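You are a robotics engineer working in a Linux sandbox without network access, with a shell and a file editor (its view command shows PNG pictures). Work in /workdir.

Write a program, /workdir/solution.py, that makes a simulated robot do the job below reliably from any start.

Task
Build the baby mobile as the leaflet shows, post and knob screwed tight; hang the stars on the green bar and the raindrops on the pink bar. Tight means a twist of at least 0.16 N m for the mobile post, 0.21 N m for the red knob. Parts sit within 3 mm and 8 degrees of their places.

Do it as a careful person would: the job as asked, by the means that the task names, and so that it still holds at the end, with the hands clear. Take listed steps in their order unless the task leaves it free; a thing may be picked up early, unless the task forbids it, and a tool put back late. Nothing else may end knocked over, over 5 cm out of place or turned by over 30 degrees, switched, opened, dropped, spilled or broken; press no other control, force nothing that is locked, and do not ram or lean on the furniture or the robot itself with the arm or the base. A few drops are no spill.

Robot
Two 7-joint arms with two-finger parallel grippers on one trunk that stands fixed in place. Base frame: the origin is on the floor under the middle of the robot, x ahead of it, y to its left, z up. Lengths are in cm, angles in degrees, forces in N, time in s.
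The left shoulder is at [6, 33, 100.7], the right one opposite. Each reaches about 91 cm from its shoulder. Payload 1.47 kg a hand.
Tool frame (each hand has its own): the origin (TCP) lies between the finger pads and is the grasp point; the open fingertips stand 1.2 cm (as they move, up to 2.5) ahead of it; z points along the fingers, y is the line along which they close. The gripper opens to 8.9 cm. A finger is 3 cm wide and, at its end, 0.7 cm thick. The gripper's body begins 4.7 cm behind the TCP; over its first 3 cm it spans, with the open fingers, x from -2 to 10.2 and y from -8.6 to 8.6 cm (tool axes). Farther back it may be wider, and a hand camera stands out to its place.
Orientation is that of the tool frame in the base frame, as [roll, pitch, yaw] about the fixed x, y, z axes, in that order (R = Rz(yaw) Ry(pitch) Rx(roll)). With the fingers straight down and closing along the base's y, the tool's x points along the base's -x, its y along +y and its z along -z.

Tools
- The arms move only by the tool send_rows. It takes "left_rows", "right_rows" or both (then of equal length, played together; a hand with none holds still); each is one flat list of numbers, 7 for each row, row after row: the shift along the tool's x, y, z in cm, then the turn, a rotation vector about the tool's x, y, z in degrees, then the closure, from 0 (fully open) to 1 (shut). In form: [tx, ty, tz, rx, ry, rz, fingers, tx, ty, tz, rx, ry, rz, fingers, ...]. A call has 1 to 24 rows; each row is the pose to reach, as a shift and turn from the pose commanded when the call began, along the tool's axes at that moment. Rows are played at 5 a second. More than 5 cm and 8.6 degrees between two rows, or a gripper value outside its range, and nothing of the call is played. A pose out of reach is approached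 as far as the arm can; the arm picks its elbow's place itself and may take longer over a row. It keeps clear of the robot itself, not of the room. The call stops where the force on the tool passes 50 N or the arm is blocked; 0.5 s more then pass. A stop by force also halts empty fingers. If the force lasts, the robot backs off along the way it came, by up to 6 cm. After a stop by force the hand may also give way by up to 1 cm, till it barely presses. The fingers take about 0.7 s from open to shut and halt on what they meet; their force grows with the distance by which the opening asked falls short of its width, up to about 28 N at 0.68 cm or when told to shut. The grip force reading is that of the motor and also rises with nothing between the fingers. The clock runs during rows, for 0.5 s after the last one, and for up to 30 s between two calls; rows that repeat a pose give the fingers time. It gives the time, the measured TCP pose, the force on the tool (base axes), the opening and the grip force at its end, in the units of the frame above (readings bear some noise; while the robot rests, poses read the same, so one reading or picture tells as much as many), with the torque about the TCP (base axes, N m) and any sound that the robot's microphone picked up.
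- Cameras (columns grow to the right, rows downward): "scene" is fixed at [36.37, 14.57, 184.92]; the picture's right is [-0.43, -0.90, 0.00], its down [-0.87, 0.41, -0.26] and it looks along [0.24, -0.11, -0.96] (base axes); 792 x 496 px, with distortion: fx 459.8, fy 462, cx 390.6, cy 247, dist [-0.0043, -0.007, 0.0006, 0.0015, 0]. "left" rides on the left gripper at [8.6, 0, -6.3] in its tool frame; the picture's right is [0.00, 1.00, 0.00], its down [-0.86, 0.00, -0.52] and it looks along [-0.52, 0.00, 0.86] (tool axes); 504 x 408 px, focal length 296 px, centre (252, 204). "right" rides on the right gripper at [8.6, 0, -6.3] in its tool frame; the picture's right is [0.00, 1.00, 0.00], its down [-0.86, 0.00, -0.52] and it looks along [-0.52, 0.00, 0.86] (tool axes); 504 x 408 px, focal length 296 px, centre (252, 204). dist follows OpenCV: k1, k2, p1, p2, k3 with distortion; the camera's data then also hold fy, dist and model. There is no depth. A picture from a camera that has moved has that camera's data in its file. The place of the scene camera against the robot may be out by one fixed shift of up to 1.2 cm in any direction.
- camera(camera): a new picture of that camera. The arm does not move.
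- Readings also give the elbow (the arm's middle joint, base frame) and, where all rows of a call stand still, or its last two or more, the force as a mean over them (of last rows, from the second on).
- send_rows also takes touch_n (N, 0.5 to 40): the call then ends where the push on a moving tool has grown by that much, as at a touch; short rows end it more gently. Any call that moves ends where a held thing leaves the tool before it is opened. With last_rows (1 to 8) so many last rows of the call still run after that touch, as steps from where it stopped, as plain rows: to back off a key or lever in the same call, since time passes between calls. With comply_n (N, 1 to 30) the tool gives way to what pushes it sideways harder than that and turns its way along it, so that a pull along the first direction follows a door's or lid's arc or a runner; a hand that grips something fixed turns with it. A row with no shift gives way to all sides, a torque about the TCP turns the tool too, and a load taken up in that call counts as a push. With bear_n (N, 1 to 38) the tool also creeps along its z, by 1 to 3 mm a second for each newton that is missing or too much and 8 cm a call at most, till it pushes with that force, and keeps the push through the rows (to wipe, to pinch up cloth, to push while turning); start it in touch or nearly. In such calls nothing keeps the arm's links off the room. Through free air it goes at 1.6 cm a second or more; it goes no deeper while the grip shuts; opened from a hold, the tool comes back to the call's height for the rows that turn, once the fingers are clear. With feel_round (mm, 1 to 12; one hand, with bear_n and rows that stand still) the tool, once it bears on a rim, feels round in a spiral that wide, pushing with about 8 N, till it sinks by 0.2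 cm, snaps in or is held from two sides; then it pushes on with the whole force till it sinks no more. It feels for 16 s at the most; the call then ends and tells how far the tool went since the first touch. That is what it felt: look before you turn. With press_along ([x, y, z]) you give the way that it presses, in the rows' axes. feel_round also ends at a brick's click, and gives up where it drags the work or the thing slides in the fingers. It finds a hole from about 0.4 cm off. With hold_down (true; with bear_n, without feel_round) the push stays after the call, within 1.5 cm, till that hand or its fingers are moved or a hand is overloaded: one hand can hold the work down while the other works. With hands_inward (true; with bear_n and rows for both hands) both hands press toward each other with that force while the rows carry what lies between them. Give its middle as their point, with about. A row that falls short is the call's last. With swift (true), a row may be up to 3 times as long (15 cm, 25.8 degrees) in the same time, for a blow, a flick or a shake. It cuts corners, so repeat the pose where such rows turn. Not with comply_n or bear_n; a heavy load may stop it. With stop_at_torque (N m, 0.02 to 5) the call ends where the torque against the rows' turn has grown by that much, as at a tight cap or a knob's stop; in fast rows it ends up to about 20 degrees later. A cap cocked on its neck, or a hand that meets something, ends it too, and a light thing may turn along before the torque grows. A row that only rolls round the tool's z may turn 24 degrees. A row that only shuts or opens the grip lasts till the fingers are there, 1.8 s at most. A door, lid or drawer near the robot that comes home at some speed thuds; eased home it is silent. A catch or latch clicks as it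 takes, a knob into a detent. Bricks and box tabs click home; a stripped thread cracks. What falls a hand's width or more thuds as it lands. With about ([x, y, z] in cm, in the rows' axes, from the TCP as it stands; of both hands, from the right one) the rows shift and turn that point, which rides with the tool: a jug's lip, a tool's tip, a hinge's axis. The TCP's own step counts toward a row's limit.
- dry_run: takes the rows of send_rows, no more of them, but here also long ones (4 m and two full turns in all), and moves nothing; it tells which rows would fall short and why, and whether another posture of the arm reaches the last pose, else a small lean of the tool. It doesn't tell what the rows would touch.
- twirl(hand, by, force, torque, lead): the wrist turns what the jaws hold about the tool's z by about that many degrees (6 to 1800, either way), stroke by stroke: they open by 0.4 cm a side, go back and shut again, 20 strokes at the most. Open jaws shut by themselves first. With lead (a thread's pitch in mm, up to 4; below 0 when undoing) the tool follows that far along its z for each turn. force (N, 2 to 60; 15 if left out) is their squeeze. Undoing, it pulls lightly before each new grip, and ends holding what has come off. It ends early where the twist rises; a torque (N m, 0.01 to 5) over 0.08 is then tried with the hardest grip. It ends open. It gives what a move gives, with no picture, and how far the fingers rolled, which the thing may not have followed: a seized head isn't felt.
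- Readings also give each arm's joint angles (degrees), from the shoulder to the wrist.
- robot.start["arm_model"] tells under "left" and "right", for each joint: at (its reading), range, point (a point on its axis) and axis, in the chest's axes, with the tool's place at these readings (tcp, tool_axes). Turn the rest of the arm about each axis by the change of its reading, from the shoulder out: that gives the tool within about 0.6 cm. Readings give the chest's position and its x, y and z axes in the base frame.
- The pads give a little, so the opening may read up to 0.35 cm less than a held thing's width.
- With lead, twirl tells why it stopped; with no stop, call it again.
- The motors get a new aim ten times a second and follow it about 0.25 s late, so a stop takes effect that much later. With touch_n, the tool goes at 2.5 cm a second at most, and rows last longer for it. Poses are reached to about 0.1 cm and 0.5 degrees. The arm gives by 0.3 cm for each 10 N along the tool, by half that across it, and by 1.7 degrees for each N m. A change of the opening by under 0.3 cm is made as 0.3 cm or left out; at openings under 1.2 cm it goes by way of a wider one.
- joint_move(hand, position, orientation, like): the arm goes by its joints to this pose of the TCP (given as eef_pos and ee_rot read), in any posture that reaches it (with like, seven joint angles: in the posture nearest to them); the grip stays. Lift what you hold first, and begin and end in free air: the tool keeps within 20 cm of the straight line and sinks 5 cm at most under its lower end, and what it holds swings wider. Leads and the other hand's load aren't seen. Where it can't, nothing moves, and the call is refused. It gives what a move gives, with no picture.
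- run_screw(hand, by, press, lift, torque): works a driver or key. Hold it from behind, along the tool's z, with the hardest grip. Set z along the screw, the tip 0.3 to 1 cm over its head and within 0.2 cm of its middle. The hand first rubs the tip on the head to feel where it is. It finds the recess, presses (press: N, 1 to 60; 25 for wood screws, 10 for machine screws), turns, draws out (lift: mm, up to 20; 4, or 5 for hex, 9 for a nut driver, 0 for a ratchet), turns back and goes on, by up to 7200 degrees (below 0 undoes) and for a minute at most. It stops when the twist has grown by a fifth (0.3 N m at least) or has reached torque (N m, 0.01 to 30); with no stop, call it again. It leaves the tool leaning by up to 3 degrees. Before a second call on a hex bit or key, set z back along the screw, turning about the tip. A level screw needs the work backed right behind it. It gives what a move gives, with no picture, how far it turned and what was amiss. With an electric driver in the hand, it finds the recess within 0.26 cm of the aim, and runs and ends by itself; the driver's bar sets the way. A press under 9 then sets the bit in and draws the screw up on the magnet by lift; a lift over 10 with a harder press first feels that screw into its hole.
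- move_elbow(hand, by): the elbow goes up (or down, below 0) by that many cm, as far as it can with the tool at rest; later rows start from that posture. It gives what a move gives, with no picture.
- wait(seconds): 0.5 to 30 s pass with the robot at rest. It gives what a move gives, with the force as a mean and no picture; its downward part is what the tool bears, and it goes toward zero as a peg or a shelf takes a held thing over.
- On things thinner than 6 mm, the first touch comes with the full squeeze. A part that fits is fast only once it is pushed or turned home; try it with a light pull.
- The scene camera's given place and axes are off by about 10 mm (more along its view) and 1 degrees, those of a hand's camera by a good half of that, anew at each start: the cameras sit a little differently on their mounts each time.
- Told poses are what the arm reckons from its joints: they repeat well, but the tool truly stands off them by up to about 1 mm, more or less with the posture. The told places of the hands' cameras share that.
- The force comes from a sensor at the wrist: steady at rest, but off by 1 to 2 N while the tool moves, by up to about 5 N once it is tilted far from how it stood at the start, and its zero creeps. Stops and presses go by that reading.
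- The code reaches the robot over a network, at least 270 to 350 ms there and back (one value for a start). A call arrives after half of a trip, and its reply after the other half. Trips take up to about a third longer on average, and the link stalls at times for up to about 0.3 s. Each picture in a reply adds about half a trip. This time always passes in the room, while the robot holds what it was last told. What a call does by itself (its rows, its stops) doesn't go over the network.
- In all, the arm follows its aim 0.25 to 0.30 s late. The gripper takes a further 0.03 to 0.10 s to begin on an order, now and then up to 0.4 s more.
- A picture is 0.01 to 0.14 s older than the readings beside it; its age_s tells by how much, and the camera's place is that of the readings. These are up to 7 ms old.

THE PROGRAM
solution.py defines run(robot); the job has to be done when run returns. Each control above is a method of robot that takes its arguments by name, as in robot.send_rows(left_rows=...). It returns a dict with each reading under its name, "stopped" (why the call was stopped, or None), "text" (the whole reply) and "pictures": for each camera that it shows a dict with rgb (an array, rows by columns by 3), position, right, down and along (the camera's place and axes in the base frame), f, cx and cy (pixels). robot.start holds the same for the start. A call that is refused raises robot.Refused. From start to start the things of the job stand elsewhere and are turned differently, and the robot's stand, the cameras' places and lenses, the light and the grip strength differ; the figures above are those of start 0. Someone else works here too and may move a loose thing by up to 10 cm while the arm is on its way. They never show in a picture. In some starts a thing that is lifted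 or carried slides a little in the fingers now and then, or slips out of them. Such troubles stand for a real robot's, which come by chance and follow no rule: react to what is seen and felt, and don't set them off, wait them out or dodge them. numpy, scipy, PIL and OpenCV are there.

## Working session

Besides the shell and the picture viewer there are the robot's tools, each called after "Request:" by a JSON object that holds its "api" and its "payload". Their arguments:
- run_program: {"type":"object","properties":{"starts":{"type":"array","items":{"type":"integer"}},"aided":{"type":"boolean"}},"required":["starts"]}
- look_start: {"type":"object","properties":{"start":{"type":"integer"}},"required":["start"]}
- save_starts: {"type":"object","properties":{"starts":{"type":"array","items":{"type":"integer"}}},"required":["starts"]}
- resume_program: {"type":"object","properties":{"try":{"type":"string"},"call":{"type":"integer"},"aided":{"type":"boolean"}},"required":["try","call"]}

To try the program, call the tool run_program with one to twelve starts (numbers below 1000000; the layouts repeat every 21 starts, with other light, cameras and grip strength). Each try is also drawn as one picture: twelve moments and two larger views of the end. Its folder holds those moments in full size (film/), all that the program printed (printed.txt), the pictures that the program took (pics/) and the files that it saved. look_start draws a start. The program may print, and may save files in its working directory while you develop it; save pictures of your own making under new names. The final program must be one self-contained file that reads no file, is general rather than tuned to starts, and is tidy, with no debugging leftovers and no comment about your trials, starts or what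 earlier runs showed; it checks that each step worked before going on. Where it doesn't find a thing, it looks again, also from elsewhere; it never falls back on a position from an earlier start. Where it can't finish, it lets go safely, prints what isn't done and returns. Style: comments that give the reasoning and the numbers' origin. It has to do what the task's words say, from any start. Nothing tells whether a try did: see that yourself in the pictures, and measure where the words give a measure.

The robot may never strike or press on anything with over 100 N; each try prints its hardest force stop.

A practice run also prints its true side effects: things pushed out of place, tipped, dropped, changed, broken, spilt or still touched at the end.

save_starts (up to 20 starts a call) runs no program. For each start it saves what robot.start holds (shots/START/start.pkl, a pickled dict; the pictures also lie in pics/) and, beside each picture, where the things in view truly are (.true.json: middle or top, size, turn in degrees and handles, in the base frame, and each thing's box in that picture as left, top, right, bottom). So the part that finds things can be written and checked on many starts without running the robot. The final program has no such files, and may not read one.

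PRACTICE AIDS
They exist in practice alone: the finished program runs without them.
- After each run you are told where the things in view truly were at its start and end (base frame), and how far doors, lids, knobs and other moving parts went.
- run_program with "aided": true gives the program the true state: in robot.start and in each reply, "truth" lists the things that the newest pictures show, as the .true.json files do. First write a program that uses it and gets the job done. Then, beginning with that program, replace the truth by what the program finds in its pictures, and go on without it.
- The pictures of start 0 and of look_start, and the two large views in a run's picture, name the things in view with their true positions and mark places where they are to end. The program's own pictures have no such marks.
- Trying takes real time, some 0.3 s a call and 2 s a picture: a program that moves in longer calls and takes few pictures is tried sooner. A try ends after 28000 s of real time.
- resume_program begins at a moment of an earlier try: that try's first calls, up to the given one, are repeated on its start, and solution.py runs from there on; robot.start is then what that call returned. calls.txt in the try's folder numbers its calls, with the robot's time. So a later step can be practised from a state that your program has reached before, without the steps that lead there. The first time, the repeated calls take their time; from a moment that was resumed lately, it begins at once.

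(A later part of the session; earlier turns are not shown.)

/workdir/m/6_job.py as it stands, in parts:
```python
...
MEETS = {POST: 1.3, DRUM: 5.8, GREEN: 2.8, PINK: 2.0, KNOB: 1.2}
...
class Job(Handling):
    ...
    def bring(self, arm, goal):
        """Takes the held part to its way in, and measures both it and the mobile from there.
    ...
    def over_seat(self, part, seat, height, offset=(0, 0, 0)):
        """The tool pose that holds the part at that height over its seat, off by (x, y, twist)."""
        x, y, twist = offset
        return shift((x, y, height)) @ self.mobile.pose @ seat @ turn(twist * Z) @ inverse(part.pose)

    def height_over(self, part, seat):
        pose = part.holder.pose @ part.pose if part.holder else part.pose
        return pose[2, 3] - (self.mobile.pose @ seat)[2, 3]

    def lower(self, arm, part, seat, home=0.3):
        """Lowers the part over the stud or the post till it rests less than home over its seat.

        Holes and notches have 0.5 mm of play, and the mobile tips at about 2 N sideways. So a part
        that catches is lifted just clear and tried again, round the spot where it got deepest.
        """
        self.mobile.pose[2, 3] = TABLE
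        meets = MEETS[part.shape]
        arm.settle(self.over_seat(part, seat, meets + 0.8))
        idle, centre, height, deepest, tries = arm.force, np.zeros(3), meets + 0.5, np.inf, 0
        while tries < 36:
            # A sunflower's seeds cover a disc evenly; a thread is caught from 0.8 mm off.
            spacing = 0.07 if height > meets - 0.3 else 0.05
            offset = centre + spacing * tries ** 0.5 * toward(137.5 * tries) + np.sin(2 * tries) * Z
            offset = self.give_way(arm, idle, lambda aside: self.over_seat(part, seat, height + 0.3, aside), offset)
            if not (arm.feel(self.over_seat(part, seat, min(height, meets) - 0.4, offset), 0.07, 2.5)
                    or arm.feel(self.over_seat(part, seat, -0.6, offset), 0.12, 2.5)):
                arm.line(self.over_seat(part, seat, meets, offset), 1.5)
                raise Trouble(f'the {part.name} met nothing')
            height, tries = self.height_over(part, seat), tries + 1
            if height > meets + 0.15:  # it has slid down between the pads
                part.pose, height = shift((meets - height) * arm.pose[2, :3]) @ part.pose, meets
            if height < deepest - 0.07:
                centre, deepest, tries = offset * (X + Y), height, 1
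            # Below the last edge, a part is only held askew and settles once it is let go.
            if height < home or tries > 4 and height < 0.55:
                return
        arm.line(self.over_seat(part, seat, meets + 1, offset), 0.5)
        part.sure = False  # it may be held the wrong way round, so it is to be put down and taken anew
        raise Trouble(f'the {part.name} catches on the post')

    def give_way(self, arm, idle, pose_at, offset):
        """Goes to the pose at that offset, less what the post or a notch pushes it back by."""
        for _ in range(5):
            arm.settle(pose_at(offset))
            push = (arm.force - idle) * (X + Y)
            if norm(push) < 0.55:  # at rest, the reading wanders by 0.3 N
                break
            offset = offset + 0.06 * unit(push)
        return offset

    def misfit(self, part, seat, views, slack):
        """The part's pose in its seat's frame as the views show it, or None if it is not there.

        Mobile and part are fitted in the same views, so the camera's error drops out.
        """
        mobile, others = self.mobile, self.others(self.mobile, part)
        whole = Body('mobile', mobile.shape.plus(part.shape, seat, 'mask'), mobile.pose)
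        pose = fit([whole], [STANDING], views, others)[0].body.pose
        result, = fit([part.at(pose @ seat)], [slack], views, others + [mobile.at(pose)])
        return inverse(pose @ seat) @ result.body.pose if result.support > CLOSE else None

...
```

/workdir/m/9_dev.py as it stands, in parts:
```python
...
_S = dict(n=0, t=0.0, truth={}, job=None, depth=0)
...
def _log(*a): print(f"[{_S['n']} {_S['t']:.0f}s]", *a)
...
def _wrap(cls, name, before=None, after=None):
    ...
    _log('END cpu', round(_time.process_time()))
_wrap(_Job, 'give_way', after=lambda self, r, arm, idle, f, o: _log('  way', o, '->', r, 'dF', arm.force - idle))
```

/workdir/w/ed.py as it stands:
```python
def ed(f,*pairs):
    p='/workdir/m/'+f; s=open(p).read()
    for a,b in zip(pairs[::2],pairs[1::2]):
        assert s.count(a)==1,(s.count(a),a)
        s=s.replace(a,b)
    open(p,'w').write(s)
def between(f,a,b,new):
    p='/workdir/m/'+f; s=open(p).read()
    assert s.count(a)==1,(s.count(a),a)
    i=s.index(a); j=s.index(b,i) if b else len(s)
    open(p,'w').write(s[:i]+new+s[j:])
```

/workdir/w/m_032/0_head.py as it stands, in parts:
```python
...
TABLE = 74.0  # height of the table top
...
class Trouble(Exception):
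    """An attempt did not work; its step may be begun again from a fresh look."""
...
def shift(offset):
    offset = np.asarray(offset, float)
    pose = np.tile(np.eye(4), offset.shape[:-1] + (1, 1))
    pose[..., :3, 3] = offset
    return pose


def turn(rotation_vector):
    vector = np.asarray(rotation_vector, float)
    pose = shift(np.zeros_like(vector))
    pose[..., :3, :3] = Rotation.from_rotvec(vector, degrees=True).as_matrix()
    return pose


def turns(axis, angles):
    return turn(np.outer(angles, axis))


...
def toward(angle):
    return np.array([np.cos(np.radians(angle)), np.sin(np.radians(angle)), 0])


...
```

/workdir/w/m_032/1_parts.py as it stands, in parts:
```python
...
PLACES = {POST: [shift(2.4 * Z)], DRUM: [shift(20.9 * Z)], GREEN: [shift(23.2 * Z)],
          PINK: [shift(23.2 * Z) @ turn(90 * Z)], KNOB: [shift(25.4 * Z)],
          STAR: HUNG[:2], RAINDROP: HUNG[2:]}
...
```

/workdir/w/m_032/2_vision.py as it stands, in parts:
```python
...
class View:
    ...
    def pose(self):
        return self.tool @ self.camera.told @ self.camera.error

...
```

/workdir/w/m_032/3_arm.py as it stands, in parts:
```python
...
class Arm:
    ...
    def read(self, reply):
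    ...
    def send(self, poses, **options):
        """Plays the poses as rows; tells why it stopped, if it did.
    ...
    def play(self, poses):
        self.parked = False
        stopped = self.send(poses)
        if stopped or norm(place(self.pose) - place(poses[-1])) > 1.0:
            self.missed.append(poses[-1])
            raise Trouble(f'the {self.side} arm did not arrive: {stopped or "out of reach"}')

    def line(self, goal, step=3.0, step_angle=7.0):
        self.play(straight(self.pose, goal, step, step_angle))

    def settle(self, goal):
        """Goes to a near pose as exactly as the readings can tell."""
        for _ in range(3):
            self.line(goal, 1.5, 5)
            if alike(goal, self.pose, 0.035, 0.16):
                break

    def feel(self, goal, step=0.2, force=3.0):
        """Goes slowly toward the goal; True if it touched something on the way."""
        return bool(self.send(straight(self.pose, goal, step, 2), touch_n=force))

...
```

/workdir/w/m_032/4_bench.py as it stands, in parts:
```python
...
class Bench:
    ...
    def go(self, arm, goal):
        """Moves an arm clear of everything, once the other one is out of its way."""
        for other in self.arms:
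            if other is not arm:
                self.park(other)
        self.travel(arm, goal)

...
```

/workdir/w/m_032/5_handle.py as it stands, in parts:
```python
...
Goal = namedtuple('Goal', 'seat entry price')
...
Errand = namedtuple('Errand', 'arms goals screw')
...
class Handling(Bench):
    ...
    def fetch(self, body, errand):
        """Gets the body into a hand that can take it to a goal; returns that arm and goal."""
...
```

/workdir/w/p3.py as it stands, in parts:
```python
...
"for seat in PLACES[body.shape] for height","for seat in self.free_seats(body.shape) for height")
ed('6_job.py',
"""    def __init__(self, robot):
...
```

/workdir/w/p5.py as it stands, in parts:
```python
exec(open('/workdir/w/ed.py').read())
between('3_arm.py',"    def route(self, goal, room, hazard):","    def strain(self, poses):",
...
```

```bash
cd /workdir; grep -A0 "in hand\| mobile \|TRIAL" runs/033_start107/log.txt | cut -c1-200 | sed 's/  */ /g' | tail -26; cat > w/x3.py <<'EOF'
step = _S['from']
part = {5: job.drum, 6: job.green, 7: job.pink}[step]
meets = MEETS[part.shape]
seat, entry = PLACES[part.shape][0], (meets + 1.5) * Z
spins = turns(Z, (0, 180) if part is job.pink else range(0, 360, 30))
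arm, goal = job.fetch(part, Errand([job.builder], [Goal(seat @ s, entry, 0) for s in spins], False))
rng = np.random.default_rng(1)
seat = goal.seat
def truth():
    robot.camera(camera=arm.side)
    return [(t['name'][:5], t['centre'], t['yaw'], t.get('tilt')) for t in _S['truth'] if any(k in t['name'] for k in ('green', 'pink', 'foot'))]
for k, (push, R) in enumerate([(3, 0.3), (2, 0.3), (4, 0.3), (3, 0.2), (3, 0.3), (2, 0.3), (4, 0.3), (3, 0.2)]):
    job.bring(arm, goal)
    job.mobile.pose[2, 3] = TABLE
    _log('TRIAL', k, push, R, truth())
    for tries in range(12):
        offset = 0.07 * tries ** 0.5 * toward(137.5 * tries + 60 * k)
        arm.settle(job.over_seat(part, seat, meets + (0.3 if tries else 0.8), offset))
        arm.feel(job.over_seat(part, seat, meets - 0.4, offset), 0.07, 2.5) or arm.feel(job.over_seat(part, seat, -0.6, offset), 0.12, 2.5)
        h = job.height_over(part, seat)
        if h < meets - 0.3: break
    for w in range(4):
        if h < 0.3: break
        rows = [job.over_seat(part, seat, h, offset + R * min(j / 4, 1, (24 - j) / 4) * toward(30 * j + 90 * w) + 1.5 * np.sin(j * np.pi / 4) * Z) for j in range(1, 25)]
        arm.send(rows, bear_n=push, press_along=(-arm.pose[2, :3]).tolist())
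        h = job.height_over(part, seat)
    _log('RESULT', round(h, 2), truth())
    arm.line(job.over_seat(part, seat, meets + 1, offset), 0.4)
EOF
```

```text
[560 958s] mobile [66.28 22.45 73.95] [ 0. 0. -2.3] err [-0.02 0.05 -0.1 ] tyaw 180.0 ttilt 0
[560 958s] TRIAL 1 [-0.1 0.07 0. ]
--
[934 1420s] in hand [5.77 0. 2.03] [180. -0.2 180. ] first [ 5.62 -0.02 1.93] [179.9 -1. 179.8] err [ 0.03 -0.07 0.06] tyaw -92.0 ttilt 0
[934 1420s] mobile [66.14 22.53 73.94] [ 0. 0. -8.8] err [-0.06 0.03 -0.11] tyaw 179.0 ttilt 0
[934 1420s] TRIAL 2 [-0.04 0.05 0. ]
--
[982 1495s] in hand [5.77 0. 2.03] [180. -0.2 180. ] first [ 5.62 -0.02 1.93] [179.9 -1. 179.8] err [ 0.03 -0.1 0.01] tyaw -98.0 ttilt 1
[982 1495s] mobile [66.16 22.6 73.95] [ 0. 0. -9.] err [-0.04 0.1 -0.1 ] tyaw 179.0 ttilt 0
[982 1495s] TRIAL 3 [0.02 0. 0. ]
--
[1567 2238s] in hand [5.77 0. 2.03] [180. -0.2 180. ] first [ 5.62 -0.02 1.93] [179.9 -1. 179.8] err [-0.04 -0.08 -0.03] tyaw -99.0 ttilt 1
[1567 2238s] mobile [66.08 22.63 73.96] [ 0. 0. -10.7] err [-0.02 0.13 -0.09] tyaw 178.0 ttilt 0
[1567 2238s] TRIAL 4 [-0.06 -0.01 0. ]
--
[1599 2288s] in hand [5.77 0. 2.03] [180. -0.2 180. ] first [ 5.62 -0.02 1.93] [179.9 -1. 179.8] err [-0.06 -0.1 0.04] tyaw -101.0 ttilt 1
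[1599 2288s] mobile [66.11 22.61 73.96] [ 0. 0. -12.] err [ 0.01 0.11 -0.09] tyaw 178.0 ttilt 0
[1599 2288s] TRIAL 5 [0.05 0. 0. ]
--
[1674 2392s] in hand [5.77 0. 2.03] [180. -0.2 180. ] first [ 5.62 -0.02 1.93] [179.9 -1. 179.8] err [-0.02 -0.18 0.01] tyaw -102.0 ttilt 1
[1674 2392s] mobile [66.07 22.61 73.94] [ 0. 0. -11.9] err [-0.03 0.11 -0.11] tyaw 178.0 ttilt 0
[1674 2392s] TRIAL 6 [-0.06 -0.02 0. ]
--
[2028 2832s] in hand [5.77 0. 2.03] [180. -0.2 180. ] first [ 5.62 -0.02 1.93] [179.9 -1. 179.8] err [ 0. -0.07 0. ] tyaw -102.0 ttilt 1
[2028 2832s] mobile [66.04 22.6 73.93] [ 0. 0. -16.9] err [ 0.04 -0. -0.12] tyaw 177.0 ttilt 0
[2028 2832s] TRIAL 7 [-0.02 0.1 0. ]
```

Request:
{"api": "resume_program", "payload": {"try": "032_start107", "call": 402, "aided": true}}

```text
start 107: the program ran to its end; ended at 1015 s after 141 calls; force stops 0; side effects: mob bar high is still touched; picture: runs/034_start107/film.png
truly, at the start (base frame, cm): mobile foot middle [67.9, -6.7, 75.9], turned -178.0 degrees; mobile drum middle [85.4, 18.3, 75.5], turned -22.0 degrees; green cross bar middle [64.1, 29.7, 74.8], turned 94.0 degrees; pink cross bar middle [70.2, 21.0, 74.8], turned -90.0 degrees; wooden star middle [68.1, -22.3, 74.8], turned -84.0 degrees; wooden star middle [81.6, -32.7, 74.8], turned -98.0 degrees; wooden raindrop middle [68.1, -32.7, 74.8], turned -95.0 degrees; wooden raindrop middle [80.6, -22.5, 74.8], turned -81.0 degrees; mobile post middle [60.9, 7.8, 75.2], turned 138.0 degrees; red knob middle [74.9, 31.2, 75.4], turned 174.0 degrees
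truly, at the end (base frame, cm): mobile foot middle [66.2, 22.4, 75.9], turned 178.0 degrees; mobile drum middle [66.2, 22.5, 94.9], turned -85.0 degrees; green cross bar middle [66.2, 22.5, 97.2], turned 179.0 degrees; pink cross bar middle [66.1, 22.7, 100.4], turned -91.0 degrees; wooden star middle [68.1, -22.3, 74.8], turned -84.0 degrees; wooden star middle [81.6, -32.7, 74.8], turned -98.0 degrees; wooden raindrop middle [68.1, -32.7, 74.8], turned -95.0 degrees; wooden raindrop middle [80.6, -22.5, 74.8], turned -81.0 degrees; mobile post middle [66.2, 22.4, 87.8], turned -164.0 degrees
```

```bash
cd /workdir; W=230 w/L 034_start107 419 | grep -v "pink bar 0\|bring\|TEXT" | sed 's/stopped in row [0-9]* (left hand): the force on the to*//; s/send {touch_n: 2.5}/f/'
```

```text
[419] in hand [5.78 0. 2.02] [180. 0.2 180.] first [5.72 0.02 1.93] [179.6 -0.7 -179.8] err [0.06 0.1 0.14] ty 30.0 tt 0
[419] fetched left goal tool [66.48 28.22 99.21] [-180. -0.2 -91.1] in hand [5.78 0. 2.02] [180. 0.2 180.]
[425] in hand [5.78 0. 2.02] [180. 0.2 180.] first [5.72 0.02 1.93] [179.6 -0.7 -179.8] err [0.02 -0.09 0.07] ty -91.0 tt 1
[425] mobile [66.36 22.48 73.98] [0. 0. -1.1] err [0.06 0.08 -0.07] ty 180.0 tt 0
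[426] TRIAL 0 3 0.3 [(mobil, [66.3, 22.4, 75.9], 180.0, 0), (green, [66.4, 22.4, 97.2], 179.0, 0), (pink , [62.9, 22.4, 100.7], -91.0, 1)]
[431] f  [66.4 28.27 100.02] [179.9 -0.4 -91.2] F [-0.1 -0.2 0.6] T [0.02 -0.01 -0.02] h=0.84
[432] send {bear_n: 3} [66.51 28.17 99.27] [-179.8 0.1 -91.] F [-0.1 -1.2 2.6] T [-0.11 0.05 -0.03] h=0.04
[433] RESULT 0.04 [(mobil, [66.3, 22.4, 75.9], 180.0, 0), (green, [66.4, 22.4, 97.2], 179.0, 1), (pink , [66.4, 22.5, 97.2], -91.0, 1)]
[440] in hand [5.78 0. 2.02] [180. 0.2 180.] first [5.72 0.02 1.93] [179.6 -0.7 -179.8] err [-0.01 -0.03 0.09] ty -92.0 tt 1
[440] mobile [66.36 22.51 73.96] [0. 0. -1.1] err [0.06 0.11 -0.09] ty 180.0 tt 0
[441] TRIAL 1 2 0.3 [(mobil, [66.3, 22.4, 75.9], 180.0, 0), (green, [66.3, 22.5, 97.2], 179.0, 0), (pink , [62.8, 22.5, 100.6], -92.0, 1)]
[446] f  [66.46 28.3 100.01] [-179.9 -0.5 -91.] F [0.2 -0.4 1.] T [-0.02 -0.01 0.] h=0.84
[447] send {bear_n: 2} [66.49 28.22 99.6] [-179.9 -0.4 -91.4] F [0.6 -2.6 0.1] T [-0.01 -0.01 0.02] h=0.42
[448] send {bear_n: 2} [66.45 28.28 99.28] [180. 0. -91.3] F [0.7 -2.7 0.6] T [-0.04 -0.03 0.02] h=0.06
[449] RESULT 0.06 [(mobil, [66.3, 22.4, 75.9], 180.0, 0), (green, [66.3, 22.5, 97.2], 179.0, 0), (pink , [66.3, 22.5, 97.2], -91.0, 1)]
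[456] in hand [5.78 0. 2.02] [180. 0.2 180.] first [5.72 0.02 1.93] [179.6 -0.7 -179.8] err [0. -0.05 0.08] ty -92.0 tt 1
[456] mobile [66.28 22.49 73.94] [0. 0. -0.8] err [-0.02 0.09 -0.11] ty 180.0 tt 0
[457] TRIAL 2 4 0.3 [(mobil, [66.3, 22.4, 75.9], 180.0, 0), (green, [66.3, 22.4, 97.2], 179.0, 0), (pink , [62.8, 22.6, 100.6], -92.0, 1)]
[462] f  [66.34 28.28 99.99] [-180. -0.4 -90.6] F [-0.2 -0.1 0.5] T [0. -0.01 -0.02] h=0.81
[463] send {bear_n: 4} [66.38 28.29 99.96] [-180. -0.2 -91.3] F [-0.2 -1.3 3.5] T [-0.24 0. -0.04] h=0.76
[464] send {bear_n: 4} [66.4 28.3 99.85] [179.8 -0.4 -90.6] F [0. -1. 2.7] T [-0.2 -0.05 -0.02] h=0.67
[465] send {bear_n: 4} [66.39 28.33 99.83] [-179.9 -0.2 -90.7] F [-0.8 -0.7 4.1] T [-0.27 0.09 -0.06] h=0.63
[466] send {bear_n: 4} [66.31 28.3 99.82] [179.9 0. -91.1] F [-2. -0.4 4.6] T [-0.31 0.07 -0.15] h=0.60
[467] RESULT 0.6 [(mobil, [66.2, 22.4, 75.9], 179.0, 0), (green, [66.2, 22.4, 97.2], 178.0, 0), (pink , [66.2, 22.6, 97.9], -91.0, 2)]
[474] in hand [5.78 0. 2.02] [180. 0.2 180.] first [5.72 0.02 1.93] [179.6 -0.7 -179.8] err [0.02 -0.06 -0.1] ty -91.0 tt 2
[474] mobile [66.2 22.47 73.93] [0. 0. -1.1] err [-0. 0.07 -0.12] ty 179.0 tt 0
[475] TRIAL 3 3 0.2 [(mobil, [66.2, 22.4, 75.9], 179.0, 0), (green, [66.2, 22.4, 97.2], 179.0, 0), (pink , [62.7, 22.5, 100.8], -91.0, 2)]
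[480] f  [66.3 28.2 99.77] [-179.8 -0.4 -91.3] F [0.1 0. 1.1] T [-0.04 0.02 -0.02] h=0.59
[481] send {bear_n: 3} [66.27 28.3 99.75] [179.9 -0.5 -91.2] F [0.2 -0.2 2.2] T [-0.12 -0.02 0.] h=0.58
[482] send {bear_n: 3} [66.36 28.21 99.14] [-179.8 0.1 -91.1] F [0.4 -1.8 2.8] T [-0.05 0.01 0.] h=-0.09
[483] RESULT -0.09 [(mobil, [66.2, 22.4, 75.9], 179.0, 0), (green, [66.2, 22.5, 97.2], 178.0, 1), (pink , [66.2, 22.5, 97.2], -91.0, 2)]
[490] in hand [5.78 0. 2.02] [180. 0.2 180.] first [5.72 0.02 1.93] [179.6 -0.7 -179.8] err [-0.03 -0.05 -0.12] ty -91.0 tt 2
[490] mobile [66.21 22.55 73.99] [0. 0. -1.] err [0.01 0.15 -0.06] ty 179.0 tt 0
[491] TRIAL 4 3 0.3 [(mobil, [66.2, 22.4, 75.9], 179.0, 0), (green, [66.2, 22.5, 97.2], 179.0, 0), (pink , [62.7, 22.5, 100.8], -91.0, 2)]
[496] f  [66.35 28.3 99.73] [180. -0.5 -91.2] F [-0.2 -0.1 0.9] T [-0.05 0.02 -0.02] h=0.56
[497] send {bear_n: 3} [66.33 28.23 99.1] [179.9 -0.2 -91.1] F [0.9 -2.9 2.3] T [-0.07 -0.05 0.05] h=-0.10
[498] RESULT -0.1 [(mobil, [66.2, 22.4, 75.9], 178.0, 0), (green, [66.2, 22.5, 97.2], 179.0, 2), (pink , [66.2, 22.5, 97.2], -91.0, 3)]
[505] in hand [5.78 0. 2.02] [180. 0.2 180.] first [5.72 0.02 1.93] [179.6 -0.7 -179.8] err [0.02 -0.09 -0.1] ty -91.0 tt 3
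[505] mobile [66.19 22.54 73.96] [0. 0. -0.7] err [-0.01 0.14 -0.09] ty 178.0 tt 0
[506] TRIAL 5 2 0.3 [(mobil, [66.2, 22.4, 75.9], 178.0, 0), (green, [66.2, 22.5, 97.2], 179.0, 0), (pink , [62.7, 22.6, 100.8], -91.0, 3)]
[511] f  [66.26 28.3 99.76] [-180. -0.3 -90.9] F [-0.2 -0.2 1.1] T [0. 0.01 -0.02] h=0.57
[512] send {bear_n: 2} [66.24 28.23 99.37] [179.8 -0.1 -90.4] F [0.1 -2.8 0.3] T [-0.03 0. 0.] h=0.16
[513] RESULT 0.16 [(mobil, [66.2, 22.4, 75.9], 178.0, 0), (green, [66.2, 22.5, 97.2], 179.0, 0), (pink , [66.2, 22.5, 97.5], -90.0, 3)]
[520] in hand [5.78 0. 2.02] [180. 0.2 180.] first [5.72 0.02 1.93] [179.6 -0.7 -179.8] err [-0. -0.04 -0.16] ty -91.0 tt 2
[520] mobile [66.2 22.53 73.96] [0. 0. -0.5] err [-0. 0.13 -0.09] ty 178.0 tt 0
[521] TRIAL 6 4 0.3 [(mobil, [66.2, 22.4, 75.9], 178.0, 0), (green, [66.2, 22.5, 97.2], 180.0, 0), (pink , [62.7, 22.4, 100.8], -91.0, 2)]
[526] f  [66.25 28.32 99.81] [-179.8 -0.4 -90.6] F [0.2 -0.5 -0.1] T [0.04 0.04 -0.01] h=0.63
[527] send {bear_n: 4} [66.3 28.23 99.1] [-180. -0.1 -90.5] F [0.1 -1.3 2.9] T [-0.02 -0.07 0.] h=-0.11
[528] RESULT -0.11 [(mobil, [66.2, 22.4, 75.9], 178.0, 0), (green, [66.2, 22.5, 97.2], 179.0, 2), (pink , [66.2, 22.5, 97.2], -90.0, 3)]
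[535] in hand [5.78 0. 2.02] [180. 0.2 180.] first [5.72 0.02 1.93] [179.6 -0.7 -179.8] err [0.06 -0.06 -0.15] ty -90.0 tt 2
[535] mobile [66.18 22.55 73.98] [0. 0. -0.5] err [-0.02 0.15 -0.07] ty 178.0 tt 0
[536] TRIAL 7 3 0.2 [(mobil, [66.2, 22.4, 75.9], 178.0, 0), (green, [66.2, 22.5, 97.2], 180.0, 0), (pink , [62.7, 22.5, 100.8], -90.0, 2)]
[541] f  [66.26 28.23 99.18] [-180. -0.2 -90.6] F [0.6 -2.2 -0.7] T [0.11 0.03 0.03] h=-0.02
[542] RESULT -0.02 [(mobil, [66.2, 22.4, 75.9], 178.0, 0), (green, [66.2, 22.5, 97.2], 179.0, 0), (pink , [66.2, 22.5, 97.3], -91.0, 3)]
```

```bash
cd /workdir; cat > w/e1.py <<'EOF'
exec(open('/workdir/w/ed.py').read())
between('6_job.py', '    def lower(self, arm', '    def misfit(self', '''    def lower(self, arm, part, seat, home=0.3):
        """Lowers the part over the stud or the post till it rests less than home over its seat.

        The mobile tips at about 2 N sideways, so a part that misses the stud is lifted and tried
        again beside that spot. Once round the stud, it is rubbed into its 0.5 mm of play.
        """
        self.mobile.pose[2, 3] = TABLE
        meets, offset = MEETS[part.shape], np.zeros(3)
        arm.settle(self.over_seat(part, seat, meets + 0.8))
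        idle, height, tries, rubs = arm.force, meets, 0, 0
        while tries < 36 and rubs < 8:
            if height > meets - 0.25:
                # A sunflower's seeds cover a disc evenly; a thread is caught from 0.8 mm off.
                offset = 0.07 * tries ** 0.5 * toward(137.5 * tries)
                if tries:
                    arm.settle(self.over_seat(part, seat, meets + 0.3, offset))
                caught = arm.feel(self.over_seat(part, seat, meets - 0.4, offset), 0.07, 2.5)
                tries += 1
            else:
                self.rub(arm, part, seat, offset, rubs)
                offset = offset + 0.05 * (arm.force - idle) * (X + Y)  # the post pushes it to the middle
                caught, rubs = False, rubs + 1
            if not caught and not arm.feel(self.over_seat(part, seat, -0.6, offset), 0.12, 2.5):
                arm.line(self.over_seat(part, seat, meets, offset), 1.5)
                raise Trouble(f'the {part.name} met nothing')
            height = self.height_over(part, seat)
            if height > meets + 0.15:  # it has slid down between the pads
                part.pose = shift((meets - height) * arm.pose[2, :3]) @ part.pose
            # Below the last edge, a part is only held askew and settles once it is let go.
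            if height < home or rubs > 2 and height < 0.5:
                return
        arm.line(self.over_seat(part, seat, meets + 1, offset), 0.5)
        part.sure = False  # it may be held the wrong way round, so it is to be put down and taken anew
        raise Trouble(f'the {part.name} catches on the post')

    def rub(self, arm, part, seat, offset, number):
        """Spirals out and in again with a little twist, under a push that no bar swings from."""
        height, reach = self.height_over(part, seat), (0.3, 0.2, 0.4)[number % 3]
        spiral = [reach * np.sin(k * np.pi / 24) ** 0.7 * toward(35 * k + 100 * number)
                  + 1.5 * np.sin(k * np.pi / 4) * Z for k in range(1, 24)] + [0 * Z]
        arm.send([self.over_seat(part, seat, height, offset + each) for each in spiral],
                 bear_n=2.5, press_along=(-arm.pose[2, :3]).tolist())
        arm.line(shift(0.12 * Z) @ arm.pose)

''')
s=open('/workdir/m/9_dev.py').read()
s=s[:s.index("_wrap(_Job, 'give_way'")]
open('/workdir/m/9_dev.py','w').write(s)
EOF
python w/e1.py; ./mk.sh; cat > w/x3.py <<'EOF'
step = _S['from']
part = {5: job.drum, 6: job.green, 7: job.pink}[step]
seat, entry = PLACES[part.shape][0], (MEETS[part.shape] + 1.5) * Z
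spins = turns(Z, (0, 180) if part is job.pink else range(0, 360, 30))
arm, goal = job.fetch(part, Errand([job.builder], [Goal(seat @ s, entry, 0) for s in spins], False))
rng = np.random.default_rng(1)
for k in range(8):
    if _S['n'] > 700: break
    try:
        job.bring(arm, goal)
        err = np.r_[rng.normal(size=2) * 0.08, 0] * (k > 0)
        job.mobile.pose = shift(err) @ job.mobile.pose @ turn(rng.normal() * 0.8 * (k > 0) * Z)
        _log('TRIAL', k, err)
        job.lower(arm, part, goal.seat)
        _log('RESULT ok', job.height_over(part, goal.seat))
        arm.line(shift((MEETS[part.shape] + 1) * Z) @ arm.pose, 0.4)
    except Trouble as e:
        _log('RESULT', e); part.sure = True
        if not arm.held: break
EOF
sed -i "s/elif 'h=' in l: out.append(/elif 'h=' in l: out.append('B'*('bear' in l)+/" w/R
```

```text
2387 solution.py
```

Request:
{"api": "resume_program", "payload": {"try": "032_start107", "call": 402, "aided": true}}

```text
start 107: the program ran to its end; ended at 1094 s after 174 calls; force stops 0; side effects: mob bar high is still touched; picture: runs/035_start107/film.png
truly, at the start (base frame, cm): mobile foot middle [67.9, -6.7, 75.9], turned -178.0 degrees; mobile drum middle [85.4, 18.3, 75.5], turned -22.0 degrees; green cross bar middle [64.1, 29.7, 74.8], turned 94.0 degrees; pink cross bar middle [70.2, 21.0, 74.8], turned -90.0 degrees; wooden star middle [68.1, -22.3, 74.8], turned -84.0 degrees; wooden star middle [81.6, -32.7, 74.8], turned -98.0 degrees; wooden raindrop middle [68.1, -32.7, 74.8], turned -95.0 degrees; wooden raindrop middle [80.6, -22.5, 74.8], turned -81.0 degrees; mobile post middle [60.9, 7.8, 75.2], turned 138.0 degrees; red knob middle [74.9, 31.2, 75.4], turned 174.0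 degrees
truly, at the end (base frame, cm): mobile foot middle [66.3, 22.4, 75.9], turned 179.0 degrees; mobile drum middle [66.2, 22.4, 94.9], turned -87.0 degrees; green cross bar middle [66.3, 22.4, 97.2], turned 176.0 degrees; pink cross bar middle [66.3, 22.6, 100.8], turned -93.0 degrees; wooden star middle [68.1, -22.3, 74.8], turned -84.0 degrees; wooden star middle [81.6, -32.7, 74.8], turned -98.0 degrees; wooden raindrop middle [68.1, -32.7, 74.8], turned -95.0 degrees; wooden raindrop middle [80.6, -22.5, 74.8], turned -81.0 degrees; mobile post middle [66.3, 22.4, 87.8], turned -163.0 degrees
```

Request:
{"api": "resume_program", "payload": {"try": "032_start125", "call": 229, "aided": true}}

```text
start 125: the program ran to its end; ended at 931 s after 220 calls; force stops 0; side effects: mob drum is still touched; picture: runs/036_start125/film.png
truly, at the start (base frame, cm): mobile foot middle [67.3, -0.8, 75.9], turned -72.0 degrees; mobile drum middle [82.4, 13.1, 75.5], turned -160.0 degrees; green cross bar middle [54.0, 26.0, 74.8], turned -90.0 degrees; pink cross bar middle [61.8, 33.8, 74.8], turned 83.0 degrees; wooden star middle [58.1, -17.3, 74.8], turned -84.0 degrees; wooden star middle [71.6, -27.7, 74.8], turned -98.0 degrees; wooden raindrop middle [58.1, -27.7, 74.8], turned -95.0 degrees; wooden raindrop middle [70.6, -17.5, 74.8], turned -81.0 degrees; mobile post middle [51.2, 7.7, 75.6], turned 96.0 degrees; red knob middle [72.6, 24.2, 75.4], turned 80.0 degrees
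truly, at the end (base frame, cm): mobile foot middle [61.4, 7.0, 75.9], turned -79.0 degrees; mobile drum middle [61.4, 7.1, 101.7], turned -101.0 degrees; green cross bar middle [54.0, 26.0, 74.8], turned -90.0 degrees; pink cross bar middle [61.8, 33.8, 74.8], turned 83.0 degrees; wooden star middle [58.1, -17.3, 74.8], turned -84.0 degrees; wooden star middle [71.6, -27.7, 74.8], turned -98.0 degrees; wooden raindrop middle [58.1, -27.7, 74.8], turned -95.0 degrees; wooden raindrop middle [70.6, -17.5, 74.8], turned -81.0 degrees; mobile post middle [61.4, 7.0, 87.8], turned -168.0 degrees; red knob middle [72.6, 24.2, 75.4], turned 80.0 degrees
```

```bash
cd /workdir; w/R 035_start107; w/R 036_start125
```

```text
[425 775s] TRIAL 0 [0. 0. 0.]: 0.84 B0.03 0.02 [433 795s] RESULT ok 0.01634917018726867
[440 804s] TRIAL 1 [-0.1   0.07  0.  ]: 1.58 B0.80 0.79 B0.79 0.79 B0.37 -0.00 [454 841s] RESULT ok -0.0038400420351933917
[461 849s] TRIAL 2 [-0.04  0.05  0.  ]: 1.56 B0.79 0.78 B0.78 0.78 B0.24 0.01 [475 885s] RESULT ok 0.00635222126098256
[482 894s] TRIAL 3 [0.02 0.   0.  ]: 1.56 B0.77 0.77 B0.70 0.71 B-0.04 -0.04 [496 929s] RESULT ok -0.043840042035213855
[503 938s] TRIAL 4 [-0.06 -0.01  0.  ]: 0.74 B0.66 0.66 B0.66 0.64 B-0.05 -0.05 [516 973s] RESULT ok -0.05403526311370399
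[523 982s] TRIAL 5 [0.05 0.   0.  ]: 0.73 B-0.04 -0.04 [531 1003s] RESULT ok -0.04364777873900039
[538 1013s] TRIAL 6 [-0.06 -0.02  0.  ]: 1.46 B0.62 0.61 B0.60 0.60 B-0.08 -0.09 [552 1049s] RESULT ok -0.09385224622776889
[559 1058s] TRIAL 7 [-0.02  0.1   0.  ]: 1.81 1.82 0.59 B0.03 -0.07 [575 1091s] RESULT ok -0.07384919517730282

[253 479s] TRIAL 0 [0. 0. 0.]: 5.67 5.64 5.65 5.68 5.65 5.68 5.66 5.58 5.70 5.64 5.66 5.67 4.34 B3.69 3.68 B3.14 3.17 B2.67 2.65 B2.11 2.12 B1.42 1.41 B0.47 0.35 [321 616s] RESULT ok 0.354348634391485
[328 627s] TRIAL 1 [-0.1   0.07  0.  ]: 4.55 B3.65 0.08 [337 654s] RESULT ok 0.07621614269255872
[344 667s] TRIAL 2 [-0.04  0.05  0.  ]: 1.99 B0.79 0.08 [353 694s] RESULT ok 0.07874988055938559
[360 705s] TRIAL 3 [0.02 0.   0.  ]: 0.02 [366 727s] RESULT ok 0.023148332959408435
[373 739s] TRIAL 4 [-0.06 -0.01  0.  ]: 4.54 B4.00 3.71 B2.61 2.44 B1.30 0.11 [387 779s] RESULT ok 0.11363831253748913
[394 789s] TRIAL 5 [0.05 0.   0.  ]: 4.48 B3.31 0.08 [403 817s] RESULT ok 0.07532401185954996
[410 828s] TRIAL 6 [-0.06 -0.02  0.  ]: 3.84 B2.75 2.68 B1.66 1.47 B0.55 0.60 B0.15 0.12 [427 877s] RESULT ok 0.11631662642817275
[434 887s] TRIAL 7 [-0.02  0.1   0.  ]: 4.61 B4.23 3.65 B2.17 1.76 B0.39 0.11 [448 926s] RESULT ok 0.1147478889739375
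```

```bash
cd /workdir; cat w/cfg.json; ls runs | tail -5; grep -n "rubs" m/6_job.py; W=200 w/L 032_start107 525 650 | grep -v "send\|TEXT" | head -70
```

```text
{"views":0,"resume":["/workdir/runs/032_start107/state_402.pkl","/workdir/runs/032_start125/state_229.pkl","/workdir/runs/032_start116/state_355.pkl"],"exp":"/workdir/w/x3.py"}
032_start125
033_start107
034_start107
035_start107
036_start125
131:        idle, height, tries, rubs = arm.force, meets, 0, 0
132:        while tries < 36 and rubs < 8:
141:                self.rub(arm, part, seat, offset, rubs)
143:                caught, rubs = False, rubs + 1
151:            if height < home or rubs > 2 and height < 0.5:
[531] TROUBLE the pink bar catches on the post < lower < stack
[532] === STEP 7 stack pink bar
[532] find foot
[543] foot None
[550] foot None
[557] foot None
[563] foot None
[569] foot None
[575] foot None
[581] foot None
[587] foot 0.92 n 96 [65.87 23.23 73.98] [-0. 0.1 74.2] err [-0.43 0.83 -0.07] ty 180.0 tt 0
[587] move_aside pink bar 
[587] set_down left 
[592] pink bar 0.92 n 145 [5.72 0.01 1.89] [-179.7 -1. -180.] held err [0.03 0.06 0.09] ty 60.0 tt 1
[592] in hand [5.79 0. 1.95] [180. -0. 180.] first [5.73 -0.01 1.87] [-179.8 -1. 179.8] err [0.06 0.13 0.04] ty 60.0 tt 1
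[598] pink bar 0.93 n 181 [64.97 49.97 74.87] [0. -0.1 -119.9] err [0.07 0.07 0.07] ty 60.0 tt 0
[598] take left pink bar 
[601] pink bar 0.97 n 182 [64.96 49.98 74.83] [0. -0. -119.8] err [0.06 0.08 0.04] ty 60.0 tt 0
[604] pink bar 0.96 n 355 [64.99 49.99 74.88] [0. 0. -119.8] err [0.09 0.09 0.08] ty 60.0 tt 0
[610] grip left True 2.40/2.4 27.8 [62.1 45. 76.9] [179.7 0.2 60.2] F [-0.2 -0.4 0.2]
[615] pink bar 0.93 n 143 [5.7 0.01 1.94] [180. -0.8 -179.9] held err [0.01 0.08 0.12] ty 60.0 tt 0
[615] in hand [5.77 0. 2.] [180. -0.2 180.] first [5.71 0.01 1.92] [180. -0.8 -179.9] err [0.03 0.15 0.05] ty 60.0 tt 0
[615] fetched left goal tool [60.33 24.8 99.23] [180. 0.2 -15.8] in hand [5.77 0. 2.] [180. -0.2 180.]
[615] bring left 
[623] pink bar 0.94 n 148 [5.71 0. 1.9] [179.8 -0.9 -179.9] held err [0.09 0.03 0.18] ty -16.0 tt 1
[623] in hand [5.77 0. 2.] [180. -0.2 180.] first [5.71 0.01 1.92] [180. -0.8 -179.9] err [0.14 0.02 0.07] ty -16.0 tt 1
[623] foot None
[623] TROUBLE the mobile is not where it was < sight_mobile < bring < stack
[624] === STEP 7 stack pink bar
[626] pink bar 0.92 n 142 [5.69 0.01 1.94] [179.7 -0.8 -179.8] held err [0.04 0.03 0.2] ty -16.0 tt 1
[626] in hand [5.77 0. 2.] [180. -0.2 180.] first [5.71 0.01 1.92] [180. -0.8 -179.9] err [0.11 0.02 0.13] ty -16.0 tt 1
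[626] fetched left goal tool [60.33 24.8 99.23] [180. 0.2 -15.8] in hand [5.77 0. 2.] [180. -0.2 180.]
[626] bring left 
[634] pink bar 0.94 n 148 [5.71 0. 1.9] [179.8 -0.9 -179.9] held err [-0. 0.03 0.19] ty -16.0 tt 0
[634] in hand [5.77 0. 2.] [180. -0.2 180.] first [5.71 0.01 1.92] [180. -0.8 -179.9] err [0.05 0.02 0.08] ty -16.0 tt 0
[634] foot None
[634] TROUBLE the mobile is not where it was < sight_mobile < bring < stack
[635] === STEP 7 stack pink bar
[637] pink bar 0.93 n 144 [5.7 0. 1.93] [179.8 -0.8 -179.9] held err [0.08 0.05 0.19] ty -16.0 tt 0
[637] in hand [5.77 0. 2.] [180. -0.2 180.] first [5.71 0.01 1.92] [180. -0.8 -179.9] err [0.15 0.04 0.12] ty -16.0 tt 0
[637] fetched left goal tool [60.33 24.8 99.23] [180. 0.2 -15.8] in hand [5.77 0. 2.] [180. -0.2 180.]
[637] bring left 
[645] pink bar 0.93 n 145 [5.71 0. 1.91] [179.9 -0.8 -179.9] held err [0.02 0.06 0.16] ty -16.0 tt 0
[645] in hand [5.77 0. 2.] [180. -0.2 180.] first [5.71 0.01 1.92] [180. -0.8 -179.9] err [0.08 0.05 0.06] ty -16.0 tt 0
[645] foot None
[645] TROUBLE the mobile is not where it was < sight_mobile < bring < stack
[646] === STEP 7 stack pink bar
[646] find foot
```

```bash
cd /workdir; W=200 w/L 032_start109 400 500 | grep -v "TEXT" | head -70; cat w/t1.py; cat w/dv.py
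```

```text
[403] misfit green bar [0.01 0.02 -0.07] [-0.5 -0.2 -1.1] err [0.01 0.1 -0.] ty -33.0 tt 0
[403] === STEP 7 stack pink bar
[403] take left pink bar 
[406] pink bar 0.96 n 167 [65.14 32.56 74.86] [0. 0.3 0.4] err [0.04 0.06 0.06] ty 1.0 tt 0
[409] pink bar 0.96 n 340 [65.18 32.55 74.93] [0. 0.3 0.4] err [0.08 0.05 0.14] ty 1.0 tt 0
[415] grip left True 2.42/2.4 27.7 [59.33 32.57 76.97] [180. 0.3 0.6] F [-0.1 0. -0.2]
[420] pink bar 0.95 n 130 [5.8 0.02 1.93] [-179.9 1. 0.3] held err [-0.02 0.11 0.24] ty 0.0 tt 0
[420] in hand [5.86 0. 2.01] [180. 0. -0.] first [5.8 0.02 1.91] [-179.9 1. 0.2] err [0.05 0.13 0.17] ty 0.0 tt 0
[420] fetched left goal tool [58.84 3.87 99.21] [180. 0. 57.3] in hand [5.86 0. 2.01] [180. 0. -0.]
[420] bring left 
[421] TROUBLE the pink bar slipped out of the fingers < send < play < travel < go < bring < stack
[423] === STEP 7 stack pink bar
[423] find pink bar
[432] pink bar 0.96 n 495 [65.52 29.76 74.89] [-179.8 -0.1 -166.8] err [0.02 0.16 0.09] ty 13.0 tt 180
[432] move_aside pink bar 
[432] take left pink bar 
[436] pink bar 0.96 n 199 [65.57 29.72 74.87] [180. -0.3 -166.9] err [0.07 0.12 0.07] ty 13.0 tt 180
[439] pink bar 0.97 n 394 [65.54 29.73 74.94] [-180. 0.1 -166.8] err [0.04 0.13 0.14] ty 13.0 tt 180
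[445] grip left True 2.42/2.4 28.0 [62.17 28.88 76.95] [-179.6 0. 12.8] F [-0.3 -0.2 -0.5]
[448] set_down left 
[451] pink bar 0.95 n 122 [3.43 -0. 2.04] [0.7 -0.5 -179.9] held err [-0.07 0.09 0.1] ty 1.0 tt 179
[451] in hand [3.47 0. 2.01] [0. -0.1 -180.] first [3.47 -0.01 1.98] [0.2 0.1 180.] err [-0.02 0.09 0.12] ty 1.0 tt 179
[453] send {touch_n: 3.0} stopped in row 11 (left hand): the force on the to [61.53 35.01 76.98] [-180. 0. 0.] F [-0.6 -0.3 0.3] T [0.05 0.02 -0.01] h=-22.23
[457] pink bar 0.97 n 199 [64.96 35.02 74.9] [180. 0.1 179.9] err [-0.04 0.12 0.09] ty 0.0 tt 180
[457] move_aside pink bar 
[457] take left pink bar 
[460] pink bar 0.95 n 196 [64.98 35.02 74.86] [180. -0.2 179.9] err [-0.02 0.12 0.06] ty 0.0 tt 180
[463] pink bar 0.97 n 395 [64.98 35.02 74.93] [180. 0.2 179.9] err [-0.02 0.12 0.12] ty 0.0 tt 180
[469] grip left True 2.42/2.4 27.9 [61.56 35.07 76.88] [179.9 -0.5 0.] F [-0.3 -0.3 -0.2]
[472] set_down left 
[475] pink bar 0.95 n 118 [3.39 0.01 1.98] [-0.1 0.2 -179.8] held err [-0.02 0.06 0.16] ty 0.0 tt 179
[475] in hand [3.4 0. 1.98] [0. 0.3 -180.] first [3.41 0.01 1.93] [-0.3 0.7 -179.8] err [-0. 0.07 0.15] ty 0.0 tt 179
[477] send {touch_n: 3.0} stopped in row 11 (left hand): the force on the to [61.58 35.03 76.89] [179.8 -0.5 0.] F [-0.8 -0.2 0.1] T [0.04 -0.15 -0.02] h=-22.26
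[481] pink bar 0.96 n 199 [64.97 35.04 74.89] [180. 0.2 179.8] err [-0.03 0.14 0.08] ty 0.0 tt 180
[481] move_aside pink bar 
[481] take left pink bar 
[484] pink bar 0.95 n 193 [65.01 35.03 74.86] [180. -0.1 179.9] err [0.01 0.13 0.06] ty 0.0 tt 180
[487] pink bar 0.97 n 396 [65.01 35.03 74.92] [180. 0.2 179.9] err [0.01 0.13 0.12] ty 0.0 tt 180
[493] grip left True 2.42/2.4 27.4 [61.62 35.1 77.] [179.6 -0.3 0.1] F [-0.7 -0.2 1.9]
[496] set_down left 
[499] pink bar 0.95 n 122 [3.38 0.01 2.08] [0.2 -0.2 -179.8] held err [0.03 0.03 0.09] ty 0.0 tt 179
[499] in hand [3.38 0. 2.09] [0. 0.1 -180.] first [3.41 0.01 2.04] [-0.1 0.2 -179.8] err [0.03 0.04 0.08] ty 0.0 tt 179
exec(open('/workdir/w/mock.py').read())
from builtins import print
def job_of(seed):
    r=Robot(); r.seed=seed; r.start=pickle.load(open(f'/workdir/shots/{seed%21}/start.pkl','rb')); r.rows=0; r.rng=np.random.default_rng(seed); r.drops=0
    j=Job(r); j.survey(); return j
def P(pose): return f"{np.round(place(pose),1)} z{np.round(pose[:3,2],2)} y{np.round(pose[:3,1],2)}"
if 't1' in sys.argv[0]:
  for seed,name in ((11,'post'),(5,'post'),(18,'post'),(6,'pink'),(8,'pink'),(3,'post')):
    j=job_of(seed); b=getattr(j,name); print(seed,name,b.middle,[round(level_distance(b.middle,a.chain.shoulder)) for a in j.arms])
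    for arm in j.arms:
        for tag,room in (('all',Room(j.others(b))),('noleaf',Room(j.others(b,j.leaflet))),('empty',Room([]))):
            h=j.ways_to_take(arm,b,room,holds_of(b.shape)); print('  ',arm.side,tag,h.count,h.prices[:1],P(b.pose@h.poses[0]) if h.count else '')
import sys,glob,pickle,os,json,time
sys.path.insert(0,'/workdir')
exec(''.join(open(f).read() for f in sorted(glob.glob('/workdir/m/[0-9]*.py'))))
exec(open('/workdir/w/dbg.py').read())
def lv(run,n):
    v,B=_load(f'/workdir/runs/{run}/view_{n}.pkl')
    return v,B
def byname(B,n): return [b for b in B if b.name==n][0]
def st(run,n=None):
    ns=sorted(int(f.split('_')[-1][:-4]) for f in glob.glob(f'/workdir/runs/{run}/state_*.pkl'))
    n=ns[-1] if n is None else max(k for k in ns if k<=n)
    job,step=_load(f'/workdir/runs/{run}/state_{n}.pkl'); _S['job']=job
    return job
import builtins; print=builtins.print
def _log(*a): pass
def pic(run,name):
    d=json.load(open(f'/workdir/runs/{run}/pics/{name}.json')); d['rgb']=cv2.imread(f'/workdir/runs/{run}/pics/{name}.png')[...,::-1].copy(); return d
```

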